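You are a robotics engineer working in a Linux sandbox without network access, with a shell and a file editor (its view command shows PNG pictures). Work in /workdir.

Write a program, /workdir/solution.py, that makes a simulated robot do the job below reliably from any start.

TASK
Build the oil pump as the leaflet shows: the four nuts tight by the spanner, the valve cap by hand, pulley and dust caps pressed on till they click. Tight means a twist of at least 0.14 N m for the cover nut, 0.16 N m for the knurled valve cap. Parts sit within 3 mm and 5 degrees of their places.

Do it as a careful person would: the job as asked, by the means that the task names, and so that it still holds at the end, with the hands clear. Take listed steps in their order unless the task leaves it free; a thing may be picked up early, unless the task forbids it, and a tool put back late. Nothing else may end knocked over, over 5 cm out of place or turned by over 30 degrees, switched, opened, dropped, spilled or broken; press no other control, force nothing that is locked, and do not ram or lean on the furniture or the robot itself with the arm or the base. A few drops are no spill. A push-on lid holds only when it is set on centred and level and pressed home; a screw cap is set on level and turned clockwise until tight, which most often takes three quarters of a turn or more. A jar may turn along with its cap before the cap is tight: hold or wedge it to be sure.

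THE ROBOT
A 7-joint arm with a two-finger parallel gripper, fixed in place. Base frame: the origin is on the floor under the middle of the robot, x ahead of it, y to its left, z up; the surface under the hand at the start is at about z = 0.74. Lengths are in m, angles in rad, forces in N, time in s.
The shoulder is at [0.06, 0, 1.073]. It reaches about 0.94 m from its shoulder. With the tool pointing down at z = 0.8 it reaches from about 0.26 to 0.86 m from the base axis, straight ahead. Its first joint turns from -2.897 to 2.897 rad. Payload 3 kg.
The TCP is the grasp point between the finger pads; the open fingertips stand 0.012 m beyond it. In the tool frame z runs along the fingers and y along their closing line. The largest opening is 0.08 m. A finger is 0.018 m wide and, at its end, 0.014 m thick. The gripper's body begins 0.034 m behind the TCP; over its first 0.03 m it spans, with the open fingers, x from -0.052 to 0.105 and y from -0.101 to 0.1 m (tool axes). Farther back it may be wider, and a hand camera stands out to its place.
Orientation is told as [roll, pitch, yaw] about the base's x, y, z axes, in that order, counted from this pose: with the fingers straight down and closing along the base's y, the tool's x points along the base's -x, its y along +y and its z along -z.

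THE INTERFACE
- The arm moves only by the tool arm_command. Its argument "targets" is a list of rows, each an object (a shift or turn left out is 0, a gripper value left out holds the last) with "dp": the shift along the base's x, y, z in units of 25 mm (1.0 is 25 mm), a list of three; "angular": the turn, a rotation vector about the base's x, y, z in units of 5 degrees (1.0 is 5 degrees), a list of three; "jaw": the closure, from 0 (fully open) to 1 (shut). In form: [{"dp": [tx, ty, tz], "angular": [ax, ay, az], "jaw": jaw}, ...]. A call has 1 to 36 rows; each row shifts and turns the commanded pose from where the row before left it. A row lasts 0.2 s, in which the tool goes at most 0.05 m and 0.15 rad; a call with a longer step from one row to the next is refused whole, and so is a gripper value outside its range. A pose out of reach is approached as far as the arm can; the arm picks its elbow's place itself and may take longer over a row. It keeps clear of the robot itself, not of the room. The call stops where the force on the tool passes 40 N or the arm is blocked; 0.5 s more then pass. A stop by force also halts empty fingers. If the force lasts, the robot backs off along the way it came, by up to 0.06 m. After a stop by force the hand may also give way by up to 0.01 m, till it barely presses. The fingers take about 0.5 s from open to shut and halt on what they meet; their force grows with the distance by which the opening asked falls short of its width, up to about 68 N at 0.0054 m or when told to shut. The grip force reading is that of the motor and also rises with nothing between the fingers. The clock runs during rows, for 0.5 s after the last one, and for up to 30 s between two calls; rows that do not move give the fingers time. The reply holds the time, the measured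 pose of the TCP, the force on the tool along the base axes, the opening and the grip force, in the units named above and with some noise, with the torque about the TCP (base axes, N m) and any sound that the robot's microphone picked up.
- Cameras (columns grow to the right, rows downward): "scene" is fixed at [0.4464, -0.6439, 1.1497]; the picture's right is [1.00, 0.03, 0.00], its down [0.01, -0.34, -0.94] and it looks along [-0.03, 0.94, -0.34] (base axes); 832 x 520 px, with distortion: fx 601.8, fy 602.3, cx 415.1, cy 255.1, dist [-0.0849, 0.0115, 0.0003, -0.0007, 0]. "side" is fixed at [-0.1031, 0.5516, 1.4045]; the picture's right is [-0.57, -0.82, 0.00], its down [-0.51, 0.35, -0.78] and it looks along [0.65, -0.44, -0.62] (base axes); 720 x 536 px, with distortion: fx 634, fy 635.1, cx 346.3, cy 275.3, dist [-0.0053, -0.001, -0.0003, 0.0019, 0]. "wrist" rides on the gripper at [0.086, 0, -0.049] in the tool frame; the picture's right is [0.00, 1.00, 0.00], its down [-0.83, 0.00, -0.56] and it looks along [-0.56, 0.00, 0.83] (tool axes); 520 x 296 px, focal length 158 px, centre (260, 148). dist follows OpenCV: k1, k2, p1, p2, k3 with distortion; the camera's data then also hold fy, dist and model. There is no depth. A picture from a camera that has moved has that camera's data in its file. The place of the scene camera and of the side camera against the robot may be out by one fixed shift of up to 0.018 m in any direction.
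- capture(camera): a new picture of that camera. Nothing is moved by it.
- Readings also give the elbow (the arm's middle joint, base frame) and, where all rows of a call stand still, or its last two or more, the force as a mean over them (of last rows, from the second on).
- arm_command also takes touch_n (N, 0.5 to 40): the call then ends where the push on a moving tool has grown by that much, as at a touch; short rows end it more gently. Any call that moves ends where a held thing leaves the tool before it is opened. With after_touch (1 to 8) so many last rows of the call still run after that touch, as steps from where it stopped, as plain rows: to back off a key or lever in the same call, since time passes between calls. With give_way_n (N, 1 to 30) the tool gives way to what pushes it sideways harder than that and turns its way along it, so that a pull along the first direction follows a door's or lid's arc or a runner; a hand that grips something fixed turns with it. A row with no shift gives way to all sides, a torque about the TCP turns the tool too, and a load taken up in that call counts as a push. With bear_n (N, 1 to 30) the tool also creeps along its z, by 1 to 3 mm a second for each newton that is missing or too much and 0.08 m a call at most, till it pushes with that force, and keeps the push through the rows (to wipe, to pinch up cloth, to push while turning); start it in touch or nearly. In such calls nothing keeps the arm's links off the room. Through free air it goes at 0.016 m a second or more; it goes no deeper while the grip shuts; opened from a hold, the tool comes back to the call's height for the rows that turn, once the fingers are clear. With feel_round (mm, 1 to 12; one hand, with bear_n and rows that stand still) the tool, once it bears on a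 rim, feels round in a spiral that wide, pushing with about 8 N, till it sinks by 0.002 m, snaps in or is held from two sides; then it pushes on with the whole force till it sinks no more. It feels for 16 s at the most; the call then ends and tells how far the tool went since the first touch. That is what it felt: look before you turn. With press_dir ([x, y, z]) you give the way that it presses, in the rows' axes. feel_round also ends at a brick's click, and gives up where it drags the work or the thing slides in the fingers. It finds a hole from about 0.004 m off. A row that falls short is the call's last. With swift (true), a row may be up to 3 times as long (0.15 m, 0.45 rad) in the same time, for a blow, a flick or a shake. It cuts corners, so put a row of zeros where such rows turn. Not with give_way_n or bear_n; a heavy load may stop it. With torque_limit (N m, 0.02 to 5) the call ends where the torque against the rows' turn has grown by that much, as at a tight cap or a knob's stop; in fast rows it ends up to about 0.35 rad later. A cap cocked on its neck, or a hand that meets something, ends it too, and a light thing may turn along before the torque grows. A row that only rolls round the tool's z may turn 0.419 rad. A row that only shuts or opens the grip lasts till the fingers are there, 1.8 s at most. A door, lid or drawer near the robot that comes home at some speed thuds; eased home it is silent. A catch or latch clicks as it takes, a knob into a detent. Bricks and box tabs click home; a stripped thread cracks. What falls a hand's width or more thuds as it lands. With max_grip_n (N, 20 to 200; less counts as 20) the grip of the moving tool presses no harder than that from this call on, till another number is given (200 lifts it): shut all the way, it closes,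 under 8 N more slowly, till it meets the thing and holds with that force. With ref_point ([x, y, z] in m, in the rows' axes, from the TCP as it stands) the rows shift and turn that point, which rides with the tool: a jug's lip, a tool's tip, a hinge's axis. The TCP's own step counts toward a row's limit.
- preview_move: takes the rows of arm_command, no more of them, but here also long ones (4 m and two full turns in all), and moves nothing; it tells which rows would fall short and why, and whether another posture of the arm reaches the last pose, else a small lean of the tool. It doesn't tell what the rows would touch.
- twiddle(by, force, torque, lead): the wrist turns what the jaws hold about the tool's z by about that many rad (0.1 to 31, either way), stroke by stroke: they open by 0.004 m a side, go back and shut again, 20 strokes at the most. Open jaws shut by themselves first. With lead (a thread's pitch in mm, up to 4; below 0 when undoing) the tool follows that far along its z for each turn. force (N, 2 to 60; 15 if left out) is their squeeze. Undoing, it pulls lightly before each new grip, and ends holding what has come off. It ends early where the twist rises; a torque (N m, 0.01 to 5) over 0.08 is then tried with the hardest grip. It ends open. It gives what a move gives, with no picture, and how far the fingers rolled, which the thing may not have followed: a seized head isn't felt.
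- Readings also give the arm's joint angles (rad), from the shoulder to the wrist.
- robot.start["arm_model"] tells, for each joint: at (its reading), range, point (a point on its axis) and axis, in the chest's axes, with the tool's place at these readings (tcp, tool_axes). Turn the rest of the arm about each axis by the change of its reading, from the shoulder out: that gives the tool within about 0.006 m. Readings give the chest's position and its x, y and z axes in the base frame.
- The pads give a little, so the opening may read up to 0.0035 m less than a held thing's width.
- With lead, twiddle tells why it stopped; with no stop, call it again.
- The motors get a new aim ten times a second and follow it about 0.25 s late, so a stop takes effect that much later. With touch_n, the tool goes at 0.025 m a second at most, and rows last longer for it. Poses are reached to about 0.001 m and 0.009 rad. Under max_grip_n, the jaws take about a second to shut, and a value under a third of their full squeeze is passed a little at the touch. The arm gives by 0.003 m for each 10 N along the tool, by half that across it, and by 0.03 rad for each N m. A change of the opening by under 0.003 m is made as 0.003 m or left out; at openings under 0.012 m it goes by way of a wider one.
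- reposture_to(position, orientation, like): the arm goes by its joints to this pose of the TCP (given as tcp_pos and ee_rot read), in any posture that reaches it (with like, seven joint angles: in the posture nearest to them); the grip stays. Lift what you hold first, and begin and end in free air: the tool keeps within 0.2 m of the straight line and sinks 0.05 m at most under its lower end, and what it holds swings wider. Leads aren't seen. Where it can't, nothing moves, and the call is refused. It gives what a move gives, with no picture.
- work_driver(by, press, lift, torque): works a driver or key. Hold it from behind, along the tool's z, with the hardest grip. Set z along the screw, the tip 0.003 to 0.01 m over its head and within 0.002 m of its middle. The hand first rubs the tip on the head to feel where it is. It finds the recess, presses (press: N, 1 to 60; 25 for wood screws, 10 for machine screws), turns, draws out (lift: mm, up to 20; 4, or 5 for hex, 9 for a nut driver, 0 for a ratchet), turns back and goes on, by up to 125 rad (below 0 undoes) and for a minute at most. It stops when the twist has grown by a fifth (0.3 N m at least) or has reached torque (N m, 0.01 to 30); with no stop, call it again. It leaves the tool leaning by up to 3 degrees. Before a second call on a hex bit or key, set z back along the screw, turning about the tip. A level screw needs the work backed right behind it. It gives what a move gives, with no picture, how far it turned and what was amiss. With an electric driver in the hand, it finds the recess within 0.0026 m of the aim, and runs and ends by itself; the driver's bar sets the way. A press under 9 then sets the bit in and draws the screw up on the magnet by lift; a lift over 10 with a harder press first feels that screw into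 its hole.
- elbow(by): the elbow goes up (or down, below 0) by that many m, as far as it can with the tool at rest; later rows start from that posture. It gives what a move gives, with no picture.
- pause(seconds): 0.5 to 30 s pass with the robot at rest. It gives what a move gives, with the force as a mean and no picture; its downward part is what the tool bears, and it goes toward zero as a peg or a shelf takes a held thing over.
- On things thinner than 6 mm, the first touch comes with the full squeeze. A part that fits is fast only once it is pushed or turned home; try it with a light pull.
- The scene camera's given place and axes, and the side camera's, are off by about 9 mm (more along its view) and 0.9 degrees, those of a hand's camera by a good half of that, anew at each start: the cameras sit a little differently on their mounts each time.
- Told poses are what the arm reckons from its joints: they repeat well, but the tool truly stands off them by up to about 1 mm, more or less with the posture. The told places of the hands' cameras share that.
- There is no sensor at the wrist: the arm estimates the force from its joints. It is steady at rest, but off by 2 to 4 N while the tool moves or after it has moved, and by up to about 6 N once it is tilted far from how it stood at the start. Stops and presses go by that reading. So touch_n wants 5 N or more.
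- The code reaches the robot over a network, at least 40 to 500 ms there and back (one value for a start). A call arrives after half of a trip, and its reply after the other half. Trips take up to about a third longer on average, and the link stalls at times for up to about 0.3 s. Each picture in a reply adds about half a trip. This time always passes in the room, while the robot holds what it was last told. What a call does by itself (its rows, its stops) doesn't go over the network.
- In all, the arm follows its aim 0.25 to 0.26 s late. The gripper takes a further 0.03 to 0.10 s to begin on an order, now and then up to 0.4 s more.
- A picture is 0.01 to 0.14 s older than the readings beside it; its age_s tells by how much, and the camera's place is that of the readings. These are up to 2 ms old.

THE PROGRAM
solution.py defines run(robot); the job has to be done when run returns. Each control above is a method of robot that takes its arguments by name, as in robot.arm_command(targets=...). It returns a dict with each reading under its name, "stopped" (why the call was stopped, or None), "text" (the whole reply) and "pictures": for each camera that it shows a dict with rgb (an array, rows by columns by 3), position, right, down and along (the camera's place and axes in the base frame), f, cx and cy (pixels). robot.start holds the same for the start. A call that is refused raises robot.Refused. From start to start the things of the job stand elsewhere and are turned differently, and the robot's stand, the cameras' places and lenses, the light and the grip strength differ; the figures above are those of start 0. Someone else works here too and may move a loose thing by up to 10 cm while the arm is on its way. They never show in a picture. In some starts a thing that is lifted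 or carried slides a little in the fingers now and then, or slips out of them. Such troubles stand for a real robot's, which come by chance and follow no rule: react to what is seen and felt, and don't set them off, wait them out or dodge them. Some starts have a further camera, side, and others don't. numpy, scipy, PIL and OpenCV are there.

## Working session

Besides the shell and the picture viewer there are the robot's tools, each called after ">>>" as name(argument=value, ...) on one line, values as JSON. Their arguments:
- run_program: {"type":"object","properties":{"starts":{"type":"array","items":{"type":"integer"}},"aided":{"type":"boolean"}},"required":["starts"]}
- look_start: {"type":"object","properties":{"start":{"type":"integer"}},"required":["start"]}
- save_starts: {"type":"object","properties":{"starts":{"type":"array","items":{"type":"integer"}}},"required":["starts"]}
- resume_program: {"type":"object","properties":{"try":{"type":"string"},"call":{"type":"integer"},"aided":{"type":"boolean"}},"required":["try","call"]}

Start 0 reads:
t: 0.0
tcp_pos: [0.4386, -0.2026, 1.0999]
ee_rot: [0.0, 0.0, 0.0]
contact_force: [0.0, 0.0, 0.0]
torque: [0.0, 0.0, 0.0]
gripper_width: 0.08
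finger_force: 0.0
joint angles: [-0.176, -0.398, -0.286, 2.393, -0.12, 1.134, -0.391]
elbow: [0.007, -0.014, 1.395]
chest position: [-0.0002, 0.0001, 1.0731]
chest axes: [[1.0, 0.0, 0.0], [0.0, 1.0, 0.0], [0.0, 0.0, 1.0]]
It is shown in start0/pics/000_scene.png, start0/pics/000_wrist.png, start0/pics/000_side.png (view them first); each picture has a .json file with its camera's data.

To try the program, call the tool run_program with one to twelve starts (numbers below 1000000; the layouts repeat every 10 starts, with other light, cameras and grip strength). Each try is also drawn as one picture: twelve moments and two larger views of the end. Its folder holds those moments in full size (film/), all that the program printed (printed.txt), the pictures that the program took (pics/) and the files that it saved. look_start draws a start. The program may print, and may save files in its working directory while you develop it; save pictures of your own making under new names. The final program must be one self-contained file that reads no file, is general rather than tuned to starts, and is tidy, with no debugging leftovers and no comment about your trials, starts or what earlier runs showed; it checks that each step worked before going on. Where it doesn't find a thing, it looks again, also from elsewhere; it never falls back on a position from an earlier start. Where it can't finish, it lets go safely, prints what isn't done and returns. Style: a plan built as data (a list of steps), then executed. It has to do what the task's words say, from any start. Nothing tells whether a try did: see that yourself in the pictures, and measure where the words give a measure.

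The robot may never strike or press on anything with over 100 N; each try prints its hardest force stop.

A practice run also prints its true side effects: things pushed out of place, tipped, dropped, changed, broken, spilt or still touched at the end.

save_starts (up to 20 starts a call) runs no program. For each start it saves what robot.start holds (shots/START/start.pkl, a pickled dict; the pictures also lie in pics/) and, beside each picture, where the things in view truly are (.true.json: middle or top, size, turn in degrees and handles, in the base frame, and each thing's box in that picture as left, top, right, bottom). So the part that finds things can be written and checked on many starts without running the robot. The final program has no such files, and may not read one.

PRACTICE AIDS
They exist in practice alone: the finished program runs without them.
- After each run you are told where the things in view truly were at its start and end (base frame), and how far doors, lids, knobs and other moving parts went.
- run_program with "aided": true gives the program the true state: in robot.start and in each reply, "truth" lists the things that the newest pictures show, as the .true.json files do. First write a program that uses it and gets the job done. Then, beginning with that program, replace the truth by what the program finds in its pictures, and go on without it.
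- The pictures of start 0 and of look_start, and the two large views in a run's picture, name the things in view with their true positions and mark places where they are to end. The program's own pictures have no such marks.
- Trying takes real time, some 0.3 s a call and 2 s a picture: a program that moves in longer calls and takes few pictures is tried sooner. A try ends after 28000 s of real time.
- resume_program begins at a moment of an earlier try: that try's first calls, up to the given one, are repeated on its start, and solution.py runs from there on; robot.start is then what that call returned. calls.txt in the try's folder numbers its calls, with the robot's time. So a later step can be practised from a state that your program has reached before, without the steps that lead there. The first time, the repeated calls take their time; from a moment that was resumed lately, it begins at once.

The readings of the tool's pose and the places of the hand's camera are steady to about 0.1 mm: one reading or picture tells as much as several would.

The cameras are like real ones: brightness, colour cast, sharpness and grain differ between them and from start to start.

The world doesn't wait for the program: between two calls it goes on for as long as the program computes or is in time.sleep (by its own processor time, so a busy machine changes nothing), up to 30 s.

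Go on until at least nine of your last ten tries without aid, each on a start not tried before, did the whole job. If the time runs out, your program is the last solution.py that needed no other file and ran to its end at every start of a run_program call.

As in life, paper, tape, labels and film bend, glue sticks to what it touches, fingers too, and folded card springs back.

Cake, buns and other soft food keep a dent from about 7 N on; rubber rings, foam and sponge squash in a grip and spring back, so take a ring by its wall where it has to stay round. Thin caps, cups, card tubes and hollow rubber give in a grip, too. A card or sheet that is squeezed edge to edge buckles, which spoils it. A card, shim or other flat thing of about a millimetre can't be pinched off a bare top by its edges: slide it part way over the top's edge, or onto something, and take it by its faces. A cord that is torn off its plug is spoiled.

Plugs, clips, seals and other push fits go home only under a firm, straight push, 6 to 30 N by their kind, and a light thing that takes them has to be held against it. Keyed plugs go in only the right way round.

```bash
cd /workdir; ls -laR . | head -50; nproc; free -g; python3 -c "import numpy, scipy, cv2, PIL; print(numpy.__version__, scipy.__version__, cv2.__version__, PIL.__version__)"; python3 --version; pip list 2>/dev/null
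```

```text
.:
total 16
drwxr-xr-x  4 agent agent 4096 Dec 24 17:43 .
drwxr-xr-x 22 root  root  4096 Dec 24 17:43 ..
drwxr-xr-x  2 agent agent 4096 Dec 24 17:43 pics
drwxr-xr-x  3 agent agent 4096 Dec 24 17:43 start0

./pics:
total 8
drwxr-xr-x 2 agent agent 4096 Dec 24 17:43 .
drwxr-xr-x 4 agent agent 4096 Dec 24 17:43 ..

./start0:
total 12
drwxr-xr-x 3 agent agent 4096 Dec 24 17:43 .
drwxr-xr-x 4 agent agent 4096 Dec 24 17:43 ..
drwxr-xr-x 2 agent agent 4096 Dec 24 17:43 pics

./start0/pics:
total 1416
drwxr-xr-x 2 agent agent   4096 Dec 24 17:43 .
drwxr-xr-x 3 agent agent   4096 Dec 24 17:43 ..
-rw-r--r-- 1 agent agent    275 Jan  1  1970 000_scene.json
-rw-r--r-- 1 agent agent 626410 Jan  1  1970 000_scene.png
-rw-r--r-- 1 agent agent    278 Jan  1  1970 000_side.json
-rw-r--r-- 1 agent agent 573568 Jan  1  1970 000_side.png
-rw-r--r-- 1 agent agent    196 Jan  1  1970 000_wrist.json
-rw-r--r-- 1 agent agent 223953 Jan  1  1970 000_wrist.png
2
               total        used        free      shared  buff/cache   available
Mem:               3           0           3           0           0           3
Swap:              0           0           0
2.3.5 1.16.1 4.12.0 12.3.0
Python 3.13.15
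```

View /workdir/start0/pics/000_scene.png

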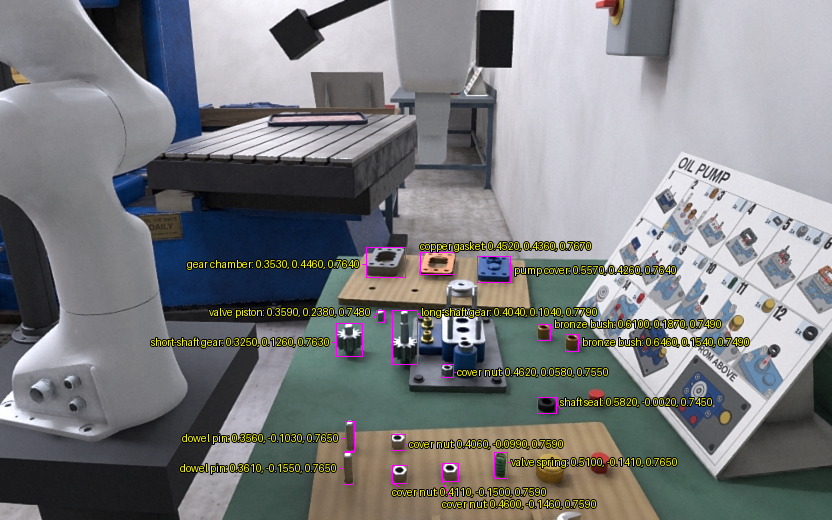

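View /workdir/start0/pics/000_wrist.png

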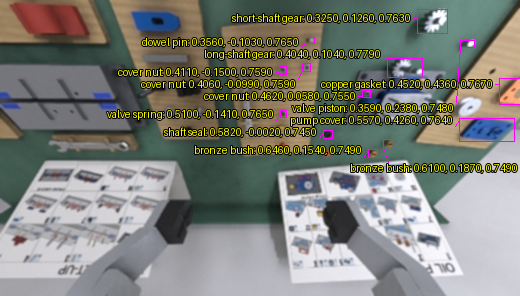

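View /workdir/start0/pics/000_side.png

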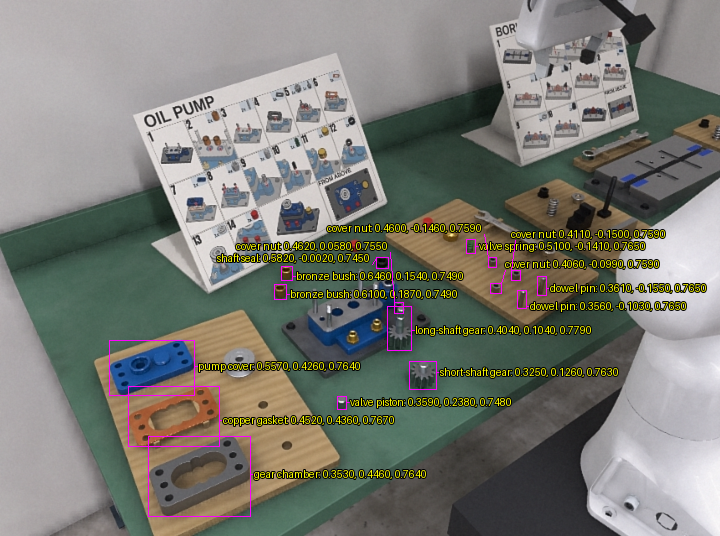

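>>> save_starts(starts=[0,1,2,3,4,5,6,7,8,9,10,11,12,13,14,15,16,17,18,19])

```text
shots/0: start.pkl, pics/000_scene.true.json, pics/000_wrist.true.json, pics/000_side.true.json
shots/1: start.pkl, pics/000_scene.true.json, pics/000_wrist.true.json, pics/000_side.true.json
shots/2: start.pkl, pics/000_scene.true.json, pics/000_wrist.true.json, pics/000_side.true.json
shots/3: start.pkl, pics/000_scene.true.json, pics/000_wrist.true.json, pics/000_side.true.json
shots/4: start.pkl, pics/000_scene.true.json, pics/000_wrist.true.json, pics/000_side.true.json
shots/5: start.pkl, pics/000_scene.true.json, pics/000_wrist.true.json, pics/000_side.true.json
shots/6: start.pkl, pics/000_scene.true.json, pics/000_wrist.true.json, pics/000_side.true.json
shots/7: start.pkl, pics/000_scene.true.json, pics/000_wrist.true.json, pics/000_side.true.json
shots/8: start.pkl, pics/000_scene.true.json, pics/000_wrist.true.json, pics/000_side.true.json
shots/9: start.pkl, pics/000_scene.true.json, pics/000_wrist.true.json, pics/000_side.true.json
shots/10: start.pkl, pics/000_scene.true.json, pics/000_wrist.true.json, pics/000_side.true.json
shots/11: start.pkl, pics/000_scene.true.json, pics/000_wrist.true.json, pics/000_side.true.json
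shots/12: start.pkl, pics/000_scene.true.json, pics/000_wrist.true.json, pics/000_side.true.json
shots/13: start.pkl, pics/000_scene.true.json, pics/000_wrist.true.json, pics/000_side.true.json
shots/14: start.pkl, pics/000_scene.true.json, pics/000_wrist.true.json, pics/000_side.true.json
shots/15: start.pkl, pics/000_scene.true.json, pics/000_wrist.true.json, pics/000_side.true.json
shots/16: start.pkl, pics/000_scene.true.json, pics/000_wrist.true.json, pics/000_side.true.json
shots/17: start.pkl, pics/000_scene.true.json, pics/000_wrist.true.json, pics/000_side.true.json
shots/18: start.pkl, pics/000_scene.true.json, pics/000_wrist.true.json, pics/000_side.true.json
shots/19: start.pkl, pics/000_scene.true.json, pics/000_wrist.true.json, pics/000_side.true.json
```

```bash
cd /workdir; cat start0/pics/*.json; ls -R shots | head -40
```

```text
{"position": [0.4464, -0.6439, 1.1497], "right": [0.9995, 0.032, 0.0], "down": [0.0108, -0.3383, -0.941], "along": [-0.0301, 0.9405, -0.3385], "f": 601.8, "cx": 415.1, "cy": 255.1, "fy": 602.3, "dist": [-0.0849, 0.0115, 0.0003, -0.0007, 0], "model": "radial", "age_s": 0.024}{"position": [-0.1031, 0.5516, 1.4045], "right": [-0.566, -0.8244, 0.0], "down": [-0.5133, 0.3525, -0.7825], "along": [0.6451, -0.4429, -0.6227], "f": 634.0, "cx": 346.3, "cy": 275.3, "fy": 635.1, "dist": [-0.0053, -0.001, -0.0003, 0.0019, 0], "model": "radial", "age_s": 0.032}{"position": [0.3526, -0.2015, 1.1492], "right": [-0.0011, 1.0, 0.0012], "down": [0.8275, 0.0002, 0.5614], "along": [0.5614, 0.0017, -0.8275], "f": 158.2, "cx": 260.0, "cy": 148.0, "age_s": 0.041}shots:
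0
1
10
11
12
13
14
15
16
17
18
19
2
3
4
5
6
7
8
9

shots/0:
pics
start.pkl

shots/0/pics:
000_scene.json
000_scene.png
000_scene.true.json
000_side.json
000_side.png
000_side.true.json
000_wrist.json
000_wrist.png
000_wrist.true.json

shots/1:
pics
start.pkl
```

```bash
cd /workdir; cat shots/0/pics/000_scene.true.json; echo; cat shots/0/pics/000_side.true.json; echo;  cat shots/0/pics/000_wrist.true.json; echo; python3 -c "
import pickle
s=pickle.load(open('shots/0/start.pkl','rb'))
for k,v in s.items():
    if k=='pictures':
        for c,p in v.items(): print(c,{a:(b.shape if a=='rgb' else b) for a,b in p.items()})
    else: print(k,v)
"
```

```text
{"time_s": 0.0, "things": [{"name": "bronze bush", "centre": [0.61, 0.187, 0.749], "size": [0.018, 0.018, 0.018], "yaw": 179.0, "tilt": 0, "foot_top_z": [0.74, 0.758], "box": [537, 324, 550, 340]}, {"name": "dowel pin", "centre": [0.356, -0.103, 0.765], "size": [0.008, 0.008, 0.042], "yaw": -85.0, "tilt": 0, "foot_top_z": [0.744, 0.786], "box": [345, 421, 354, 451]}, {"name": "bronze bush", "centre": [0.646, 0.154, 0.749], "size": [0.018, 0.018, 0.018], "yaw": -109.0, "tilt": 0, "foot_top_z": [0.74, 0.758], "box": [565, 334, 578, 351]}, {"name": "dowel pin", "centre": [0.361, -0.155, 0.765], "size": [0.008, 0.008, 0.042], "yaw": -85.0, "tilt": 0, "foot_top_z": [0.744, 0.786], "box": [343, 452, 353, 484]}, {"name": "shaft seal", "centre": [0.582, -0.002, 0.745], "size": [0.022, 0.022, 0.01], "yaw": -87.0, "tilt": 0, "foot_top_z": [0.74, 0.75], "box": [537, 397, 556, 413]}, {"name": "gear chamber", "centre": [0.353, 0.446, 0.764], "size": [0.108, 0.058, 0.02], "yaw": -96.0, "tilt": 0, "foot_top_z": [0.754, 0.774], "box": [366, 247, 405, 277]}, {"name": "copper gasket", "centre": [0.452, 0.436, 0.767], "size": [0.108, 0.058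, 0.002], "yaw": -96.0, "tilt": 0, "foot_top_z": [0.766, 0.768], "box": [420, 252, 455, 274]}, {"name": "pump cover", "centre": [0.557, 0.426, 0.764], "size": [0.108, 0.058, 0.021], "yaw": -96.0, "tilt": 0, "foot_top_z": [0.754, 0.775], "box": [477, 256, 510, 282]}, {"name": "long-shaft gear", "centre": [0.404, 0.104, 0.779], "size": [0.035, 0.035, 0.078], "yaw": -151.0, "tilt": 0, "foot_top_z": [0.74, 0.818], "box": [392, 310, 417, 364]}, {"name": "short-shaft gear", "centre": [0.325, 0.126, 0.763], "size": [0.035, 0.035, 0.046], "yaw": 132.0, "tilt": 0, "foot_top_z": [0.74, 0.786], "box": [336, 323, 362, 356]}, {"name": "valve piston", "centre": [0.359, 0.238, 0.748], "size": [0.012, 0.012, 0.016], "yaw": -173.0, "tilt": 0, "foot_top_z": [0.74, 0.756], "box": [377, 310, 384, 322]}, {"name": "valve spring", "centre": [0.51, -0.141, 0.765], "size": [0.012, 0.012, 0.023], "yaw": -85.0, "tilt": 0, "foot_top_z": [0.754, 0.777], "box": [494, 452, 507, 478]}, {"name": "cover nut", "centre": [0.406, -0.099, 0.759], "size": [0.013, 0.015, 0.011], "yaw": -85.0, "tilt": 0, "foot_top_z": [0.754, 0.765], "box": [391, 434, 405, 450]}, {"name": "cover nut", "centre": [0.411, -0.15, 0.759], "size": [0.013, 0.015, 0.011], "yaw": -85.0, "tilt": 0, "foot_top_z": [0.754, 0.765], "box": [392, 465, 407, 483]}, {"name": "cover nut", "centre": [0.462, 0.058, 0.755], "size": [0.013, 0.015, 0.011], "yaw": 43.0, "tilt": 0, "foot_top_z": [0.75, 0.761], "box": [441, 364, 453, 377]}, {"name": "cover nut", "centre": [0.46, -0.146, 0.759], "size": [0.013, 0.015, 0.011], "yaw": -85.0, "tilt": 0, "foot_top_z": [0.754, 0.765], "box": [442, 463, 458, 481]}]}
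{"time_s": 0.0, "things": [{"name": "bronze bush", "centre": [0.61, 0.187, 0.749], "size": [0.018, 0.018, 0.018], "yaw": 179.0, "tilt": 0, "foot_top_z": [0.74, 0.758], "box": [274, 284, 286, 299]}, {"name": "dowel pin", "centre": [0.356, -0.103, 0.765], "size": [0.008, 0.008, 0.042], "yaw": -85.0, "tilt": 0, "foot_top_z": [0.744, 0.786], "box": [517, 290, 526, 308]}, {"name": "bronze bush", "centre": [0.646, 0.154, 0.749], "size": [0.018, 0.018, 0.018], "yaw": -109.0, "tilt": 0, "foot_top_z": [0.74, 0.758], "box": [281, 266, 292, 280]}, {"name": "dowel pin", "centre": [0.361, -0.155, 0.765], "size": [0.008, 0.008, 0.042], "yaw": -85.0, "tilt": 0, "foot_top_z": [0.744, 0.786], "box": [537, 276, 546, 295]}, {"name": "shaft seal", "centre": [0.582, -0.002, 0.745], "size": [0.022, 0.022, 0.01], "yaw": -87.0, "tilt": 0, "foot_top_z": [0.74, 0.75], "box": [376, 257, 388, 268]}, {"name": "gear chamber", "centre": [0.353, 0.446, 0.764], "size": [0.108, 0.058, 0.02], "yaw": -96.0, "tilt": 0, "foot_top_z": [0.754, 0.774], "box": [148, 436, 250, 516]}, {"name": "copper gasket", "centre": [0.452, 0.436, 0.767], "size": [0.108, 0.058, 0.002], "yaw": -96.0, "tilt": 0, "foot_top_z": [0.766, 0.768], "box": [128, 386, 219, 446]}, {"name": "pump cover", "centre": [0.557, 0.426, 0.764], "size": [0.108, 0.058, 0.021], "yaw": -96.0, "tilt": 0, "foot_top_z": [0.754, 0.775], "box": [109, 340, 194, 395]}, {"name": "long-shaft gear", "centre": [0.404, 0.104, 0.779], "size": [0.035, 0.035, 0.078], "yaw": -151.0, "tilt": 0, "foot_top_z": [0.74, 0.818], "box": [387, 306, 411, 350]}, {"name": "short-shaft gear", "centre": [0.325, 0.126, 0.763], "size": [0.035, 0.035, 0.046], "yaw": 132.0, "tilt": 0, "foot_top_z": [0.74, 0.786], "box": [409, 361, 436, 389]}, {"name": "valve piston", "centre": [0.359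, 0.238, 0.748], "size": [0.012, 0.012, 0.016], "yaw": -173.0, "tilt": 0, "foot_top_z": [0.74, 0.756], "box": [337, 396, 346, 409]}, {"name": "valve spring", "centre": [0.51, -0.141, 0.765], "size": [0.012, 0.012, 0.023], "yaw": -85.0, "tilt": 0, "foot_top_z": [0.754, 0.777], "box": [466, 239, 475, 253]}, {"name": "cover nut", "centre": [0.406, -0.099, 0.759], "size": [0.013, 0.015, 0.011], "yaw": -85.0, "tilt": 0, "foot_top_z": [0.754, 0.765], "box": [490, 283, 501, 293]}, {"name": "cover nut", "centre": [0.411, -0.15, 0.759], "size": [0.013, 0.015, 0.011], "yaw": -85.0, "tilt": 0, "foot_top_z": [0.754, 0.765], "box": [511, 270, 520, 280]}, {"name": "cover nut", "centre": [0.462, 0.058, 0.755], "size": [0.013, 0.015, 0.011], "yaw": 43.0, "tilt": 0, "foot_top_z": [0.75, 0.761], "box": [394, 302, 403, 313]}, {"name": "cover nut", "centre": [0.46, -0.146, 0.759], "size": [0.013, 0.015, 0.011], "yaw": -85.0, "tilt": 0, "foot_top_z": [0.754, 0.765], "box": [488, 257, 496, 267]}]}
{"time_s": 0.0, "things": [{"name": "bronze bush", "centre": [0.61, 0.187, 0.749], "size": [0.018, 0.018, 0.018], "yaw": 179.0, "tilt": 0, "foot_top_z": [0.74, 0.758], "box": [383, 139, 393, 147]}, {"name": "dowel pin", "centre": [0.356, -0.103, 0.765], "size": [0.008, 0.008, 0.042], "yaw": -85.0, "tilt": 0, "foot_top_z": [0.744, 0.786], "box": [305, 37, 314, 43]}, {"name": "bronze bush", "centre": [0.646, 0.154, 0.749], "size": [0.018, 0.018, 0.018], "yaw": -109.0, "tilt": 0, "foot_top_z": [0.74, 0.758], "box": [368, 149, 377, 157]}, {"name": "dowel pin", "centre": [0.361, -0.155, 0.765], "size": [0.008, 0.008, 0.042], "yaw": -85.0, "tilt": 0, "foot_top_z": [0.744, 0.786]}, {"name": "shaft seal", "centre": [0.582, -0.002, 0.745], "size": [0.022, 0.022, 0.01], "yaw": -87.0, "tilt": 0, "foot_top_z":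 [0.74, 0.75], "box": [323, 130, 332, 138]}, {"name": "gear chamber", "centre": [0.353, 0.446, 0.764], "size": [0.108, 0.058, 0.02], "yaw": -96.0, "tilt": 0, "foot_top_z": [0.754, 0.774]}, {"name": "copper gasket", "centre": [0.452, 0.436, 0.767], "size": [0.108, 0.058, 0.002], "yaw": -96.0, "tilt": 0, "foot_top_z": [0.766, 0.768], "box": [499, 78, 520, 104]}, {"name": "pump cover", "centre": [0.557, 0.426, 0.764], "size": [0.108, 0.058, 0.021], "yaw": -96.0, "tilt": 0, "foot_top_z": [0.754, 0.775], "box": [459, 118, 514, 141]}, {"name": "long-shaft gear", "centre": [0.404, 0.104, 0.779], "size": [0.035, 0.035, 0.078], "yaw": -151.0, "tilt": 0, "foot_top_z": [0.74, 0.818], "box": [387, 58, 422, 77]}, {"name": "short-shaft gear", "centre": [0.325, 0.126, 0.763], "size": [0.035, 0.035, 0.046], "yaw": 132.0, "tilt": 0, "foot_top_z": [0.74, 0.786], "box": [417, 9, 447, 33]}, {"name": "valve piston", "centre": [0.359, 0.238, 0.748], "size": [0.012, 0.012, 0.016], "yaw": -173.0, "tilt": 0, "foot_top_z": [0.74, 0.756], "box": [460, 40, 474, 47]}, {"name": "valve spring", "centre": [0.51, -0.141, 0.765], "size": [0.012, 0.012, 0.023], "yaw": -85.0, "tilt": 0, "foot_top_z": [0.754, 0.777], "box": [280, 110, 286, 117]}, {"name": "cover nut", "centre": [0.406, -0.099, 0.759], "size": [0.013, 0.015, 0.011], "yaw": -85.0, "tilt": 0, "foot_top_z": [0.754, 0.765], "box": [302, 63, 310, 71]}, {"name": "cover nut", "centre": [0.411, -0.15, 0.759], "size": [0.013, 0.015, 0.011], "yaw": -85.0, "tilt": 0, "foot_top_z": [0.754, 0.765], "box": [279, 66, 286, 74]}, {"name": "cover nut", "centre": [0.462, 0.058, 0.755], "size": [0.013, 0.015, 0.011], "yaw": 43.0, "tilt": 0, "foot_top_z": [0.75, 0.761], "box": [362, 90, 370, 97]}, {"name": "cover nut", "centre": [0.46, -0.146, 0.759], "size": [0.013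, 0.015, 0.011], "yaw": -85.0, "tilt": 0, "foot_top_z": [0.754, 0.765]}]}
stopped None
text t: 0.0
tcp_pos: [0.4386, -0.2026, 1.0999]
ee_rot: [0.0, 0.0, 0.0]
contact_force: [0.0, 0.0, 0.0]
torque: [0.0, 0.0, 0.0]
gripper_width: 0.08
finger_force: 0.0
joint angles: [-0.176, -0.398, -0.286, 2.393, -0.12, 1.134, -0.391]
elbow: [0.007, -0.014, 1.395]
chest position: [-0.0002, 0.0001, 1.0731]
chest axes: [[1.0, 0.0, 0.0], [0.0, 1.0, 0.0], [0.0, 0.0, 1.0]]
t 0.0
tcp_pos [0.4386, -0.2026, 1.0999]
ee_rot [0.0, 0.0, 0.0]
contact_force [0.0, 0.0, 0.0]
torque [0.0, 0.0, 0.0]
gripper_width 0.08
finger_force 0.0
joint angles [-0.176, -0.398, -0.286, 2.393, -0.12, 1.134, -0.391]
elbow [0.007, -0.014, 1.395]
chest position [-0.0002, 0.0001, 1.0731]
chest axes [[1.0, 0.0, 0.0], [0.0, 1.0, 0.0], [0.0, 0.0, 1.0]]
scene {'position': array([ 0.4464, -0.6439,  1.1497]), 'right': array([0.9995, 0.032 , 0.    ]), 'down': array([ 0.0108, -0.3383, -0.941 ]), 'along': array([-0.0301,  0.9405, -0.3385]), 'f': 601.8, 'cx': 415.1, 'cy': 255.1, 'fy': 602.3, 'dist': array([-0.0849,  0.0115,  0.0003, -0.0007,  0.    ]), 'model': 'radial', 'age_s': 0.024, 'rgb': (520, 832, 3)}
wrist {'position': array([ 0.3526, -0.2015,  1.1492]), 'right': array([-0.0011,  1.    ,  0.0012]), 'down': array([8.275e-01, 2.000e-04, 5.614e-01]), 'along': array([ 0.5614,  0.0017, -0.8275]), 'f': 158.2, 'cx': 260.0, 'cy': 148.0, 'age_s': 0.041, 'rgb': (296, 520, 3)}
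side {'position': array([-0.1031,  0.5516,  1.4045]), 'right': array([-0.566 , -0.8244,  0.    ]), 'down': array([-0.5133,  0.3525, -0.7825]), 'along': array([ 0.6451, -0.4429, -0.6227]), 'f': 634.0, 'cx': 346.3, 'cy': 275.3, 'fy': 635.1, 'dist': array([-0.0053, -0.001 , -0.0003,  0.0019,  0.    ]), 'model': 'radial', 'age_s': 0.032, 'rgb': (536, 720, 3)}
arm_model {'at': [-0.17628, -0.39724, -0.28693, 2.39267, -0.12113, 1.13446, -0.39095], 'range': [[-2.86234, 2.86234], [-1.72788, 1.72788], [-2.86234, 2.86234], [0.10472, 3.03687], [-2.86234, 2.86234], [-0.57596, 3.12414], [-3.64774, 2.07694]], 'point': [[0.06, 0.0, 0.0], [0.06, 0.0, 0.0], [-0.0603, 0.0214, 0.2914], [0.0074, -0.0143, 0.322], [0.3574, -0.1693, 0.2338], [0.3574, -0.1693, 0.2338], [0.4387, -0.2028, 0.1268]], 'axis': [[0.0, 0.0, 1.0], [0.1754, 0.9845, 0.0], [-0.3808, 0.0678, 0.9222], [0.4252, 0.8984, 0.1095], [0.8379, -0.345, -0.4228], [0.3808, 0.9247, 0.0], [-0.0002, 0.0001, -1.0]], 'slides': [False, False, False, False, False, False, False], 'tcp': [0.4387, -0.2027, 0.0268], 'tool_axes': [[-1.0, -0.0003, 0.0002], [-0.0003, 1.0, 0.0001], [-0.0002, 0.0001, -1.0]]}
```

View /workdir/shots/0/pics/000_scene.png

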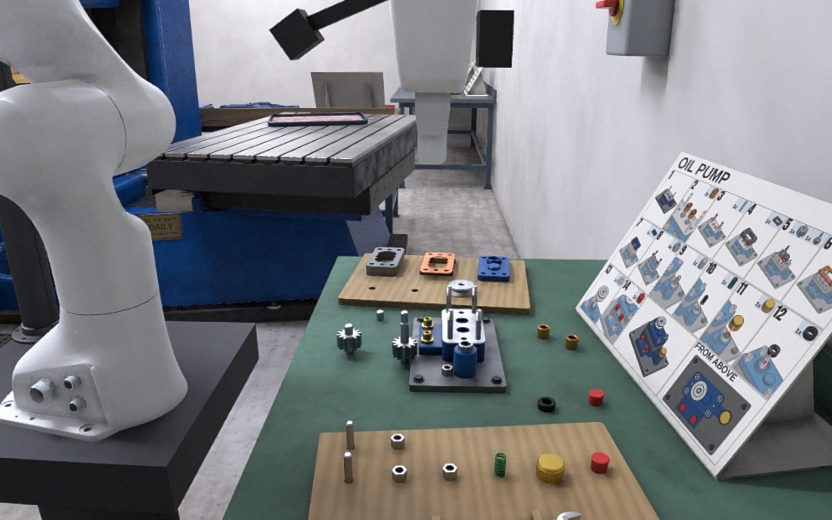

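```bash
cd /workdir; mkdir -p v; python3 -c "
import cv2, numpy as np
for cam in ['scene','side','wrist']:
  for k in range(0,10,4):
    ims=[cv2.imread(f'shots/{i}/pics/000_{cam}.png') for i in range(k,k+4)]
    h=max(i.shape[0] for i in ims); w=max(i.shape[1] for i in ims)
    ims=[cv2.copyMakeBorder(i,0,h-i.shape[0],0,w-i.shape[1],0) for i in ims]
    cv2.imwrite(f'v/{cam}_{k}.png',np.vstack([np.hstack(ims[:2]),np.hstack(ims[2:])]))
import pickle
for i in range(20):
    s=pickle.load(open(f'shots/{i}/start.pkl','rb'))
    print(i,s['tcp_pos'],s['chest position'],{c:(p['rgb'].shape,round(p['f']),p['position'].round(2).tolist()) for c,p in s['pictures'].items()})
"
```

```text
0 [0.4386, -0.2026, 1.0999] [-0.0002, 0.0001, 1.0731] {'scene': ((520, 832, 3), 602, [0.45, -0.64, 1.15]), 'wrist': ((296, 520, 3), 158, [0.35, -0.2, 1.15]), 'side': ((536, 720, 3), 634, [-0.1, 0.55, 1.4])}
1 [0.4223, 0.2383, 1.0807] [0.0001, -0.0001, 1.0731] {'scene': ((520, 832, 3), 582, [-0.07, -0.28, 1.42]), 'wrist': ((296, 520, 3), 158, [0.34, 0.24, 1.13]), 'side': ((536, 720, 3), 648, [0.85, 0.59, 1.41])}
2 [0.4996, -0.1371, 1.0879] [0.0001, -0.0, 1.0731] {'scene': ((520, 832, 3), 574, [0.02, 0.81, 1.34]), 'wrist': ((296, 520, 3), 158, [0.41, -0.14, 1.14]), 'side': ((536, 720, 3), 691, [0.08, -0.42, 1.34])}
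3 [0.2266, 0.3162, 1.022] [-0.0002, -0.0001, 1.073] {'scene': ((520, 832, 3), 637, [0.2, -0.4, 1.37]), 'wrist': ((296, 520, 3), 158, [0.14, 0.32, 1.07]), 'side': ((536, 720, 3), 698, [0.3, 0.84, 1.55])}
4 [0.472, 0.2993, 1.1145] [0.0002, 0.0002, 1.0732] {'scene': ((520, 832, 3), 639, [-0.01, 0.51, 1.77]), 'wrist': ((296, 520, 3), 158, [0.39, 0.3, 1.16]), 'side': ((536, 720, 3), 651, [-0.57, 0.58, 1.34])}
5 [0.1597, 0.3899, 1.0692] [-0.0001, 0.0, 1.0727] {'scene': ((520, 832, 3), 567, [0.49, -0.0, 1.41]), 'wrist': ((296, 520, 3), 158, [0.07, 0.39, 1.12]), 'side': ((536, 720, 3), 604, [-0.42, 0.77, 1.44])}
6 [0.1603, 0.3943, 1.0985] [-0.0001, -0.0, 1.073] {'scene': ((520, 832, 3), 654, [0.64, 0.03, 1.64]), 'wrist': ((296, 520, 3), 158, [0.08, 0.39, 1.15]), 'side': ((536, 720, 3), 736, [-0.39, 0.54, 1.52])}
7 [0.1076, 0.3807, 1.0869] [0.0, 0.0001, 1.0731] {'scene': ((520, 832, 3), 610, [0.42, -0.25, 1.38]), 'wrist': ((296, 520, 3), 158, [0.02, 0.38, 1.14]), 'side': ((536, 720, 3), 668, [-0.48, 0.55, 1.38])}
8 [0.4598, 0.1988, 1.1038] [-0.0002, 0.0001, 1.073] {'scene': ((520, 832, 3), 625, [-0.12, 0.24, 1.77]), 'wrist': ((296, 520, 3), 158, [0.37, 0.2, 1.15]), 'side': ((536, 720, 3), 736, [0.37, -0.29, 1.43])}
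9 [0.4246, 0.0886, 1.091] [-0.0001, -0.0001, 1.073] {'scene': ((520, 832, 3), 654, [0.06, -0.28, 1.37]), 'wrist': ((296, 520, 3), 158, [0.34, 0.09, 1.14]), 'side': ((536, 720, 3), 693, [0.04, 0.92, 1.37])}
10 [0.4762, 0.0943, 1.0235] [-0.0, -0.0, 1.0729] {'scene': ((520, 832, 3), 626, [0.3, -0.35, 1.58]), 'wrist': ((296, 520, 3), 158, [0.39, 0.09, 1.07]), 'side': ((536, 720, 3), 702, [-0.01, 0.52, 1.55])}
11 [0.4272, -0.3443, 1.0139] [-0.0, 0.0001, 1.073] {'scene': ((520, 832, 3), 540, [0.86, 0.43, 1.56]), 'wrist': ((296, 520, 3), 158, [0.34, -0.35, 1.06]), 'side': ((536, 720, 3), 736, [0.74, 1.0, 2.12])}
12 [0.3973, -0.0915, 1.0774] [-0.0, 0.0, 1.0729] {'scene': ((520, 832, 3), 611, [-0.04, 0.75, 1.37]), 'wrist': ((296, 520, 3), 158, [0.31, -0.09, 1.13]), 'side': ((536, 720, 3), 613, [0.35, 0.32, 1.76])}
13 [0.468, 0.1289, 1.0567] [-0.0, -0.0002, 1.0731] {'scene': ((520, 832, 3), 646, [0.09, 0.87, 1.39]), 'wrist': ((296, 520, 3), 158, [0.38, 0.13, 1.11]), 'side': ((536, 720, 3), 725, [0.12, -0.34, 1.39])}
14 [0.3887, 0.403, 1.0392] [-0.0, 0.0, 1.0728] {'scene': ((520, 832, 3), 654, [0.56, -0.15, 1.37]), 'wrist': ((296, 520, 3), 158, [0.3, 0.4, 1.09]), 'side': ((536, 720, 3), 643, [-0.44, 0.92, 1.37])}
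15 [0.3778, 0.2617, 1.0557] [-0.0002, 0.0, 1.0732] {'scene': ((520, 832, 3), 610, [0.33, -0.21, 1.14]), 'wrist': ((296, 520, 3), 158, [0.29, 0.26, 1.1]), 'side': ((536, 720, 3), 590, [-0.46, 0.76, 1.36])}
16 [0.4824, 0.2738, 1.1161] [0.0, -0.0, 1.0729] {'scene': ((520, 832, 3), 654, [0.36, -0.32, 1.36]), 'wrist': ((296, 520, 3), 158, [0.4, 0.27, 1.17]), 'side': ((536, 720, 3), 736, [-0.5, 0.39, 1.36])}
17 [0.409, 0.2598, 1.0914] [0.0, 0.0001, 1.073] {'scene': ((520, 832, 3), 630, [-0.41, 0.69, 1.44]), 'wrist': ((296, 520, 3), 158, [0.32, 0.26, 1.14]), 'side': ((536, 720, 3), 692, [0.27, -0.24, 1.44])}
18 [0.4907, 0.2133, 1.0641] [0.0, 0.0, 1.0732] {'scene': ((520, 832, 3), 633, [0.18, 0.24, 1.82]), 'wrist': ((296, 520, 3), 158, [0.41, 0.21, 1.11]), 'side': ((536, 720, 3), 736, [-0.52, 0.37, 1.52])}
19 [0.338, 0.3434, 1.0831] [-0.0001, 0.0001, 1.0731] {'scene': ((520, 832, 3), 654, [0.28, -0.19, 1.58]), 'wrist': ((296, 520, 3), 158, [0.25, 0.34, 1.13]), 'side': ((536, 720, 3), 667, [0.15, 0.91, 1.46])}
```

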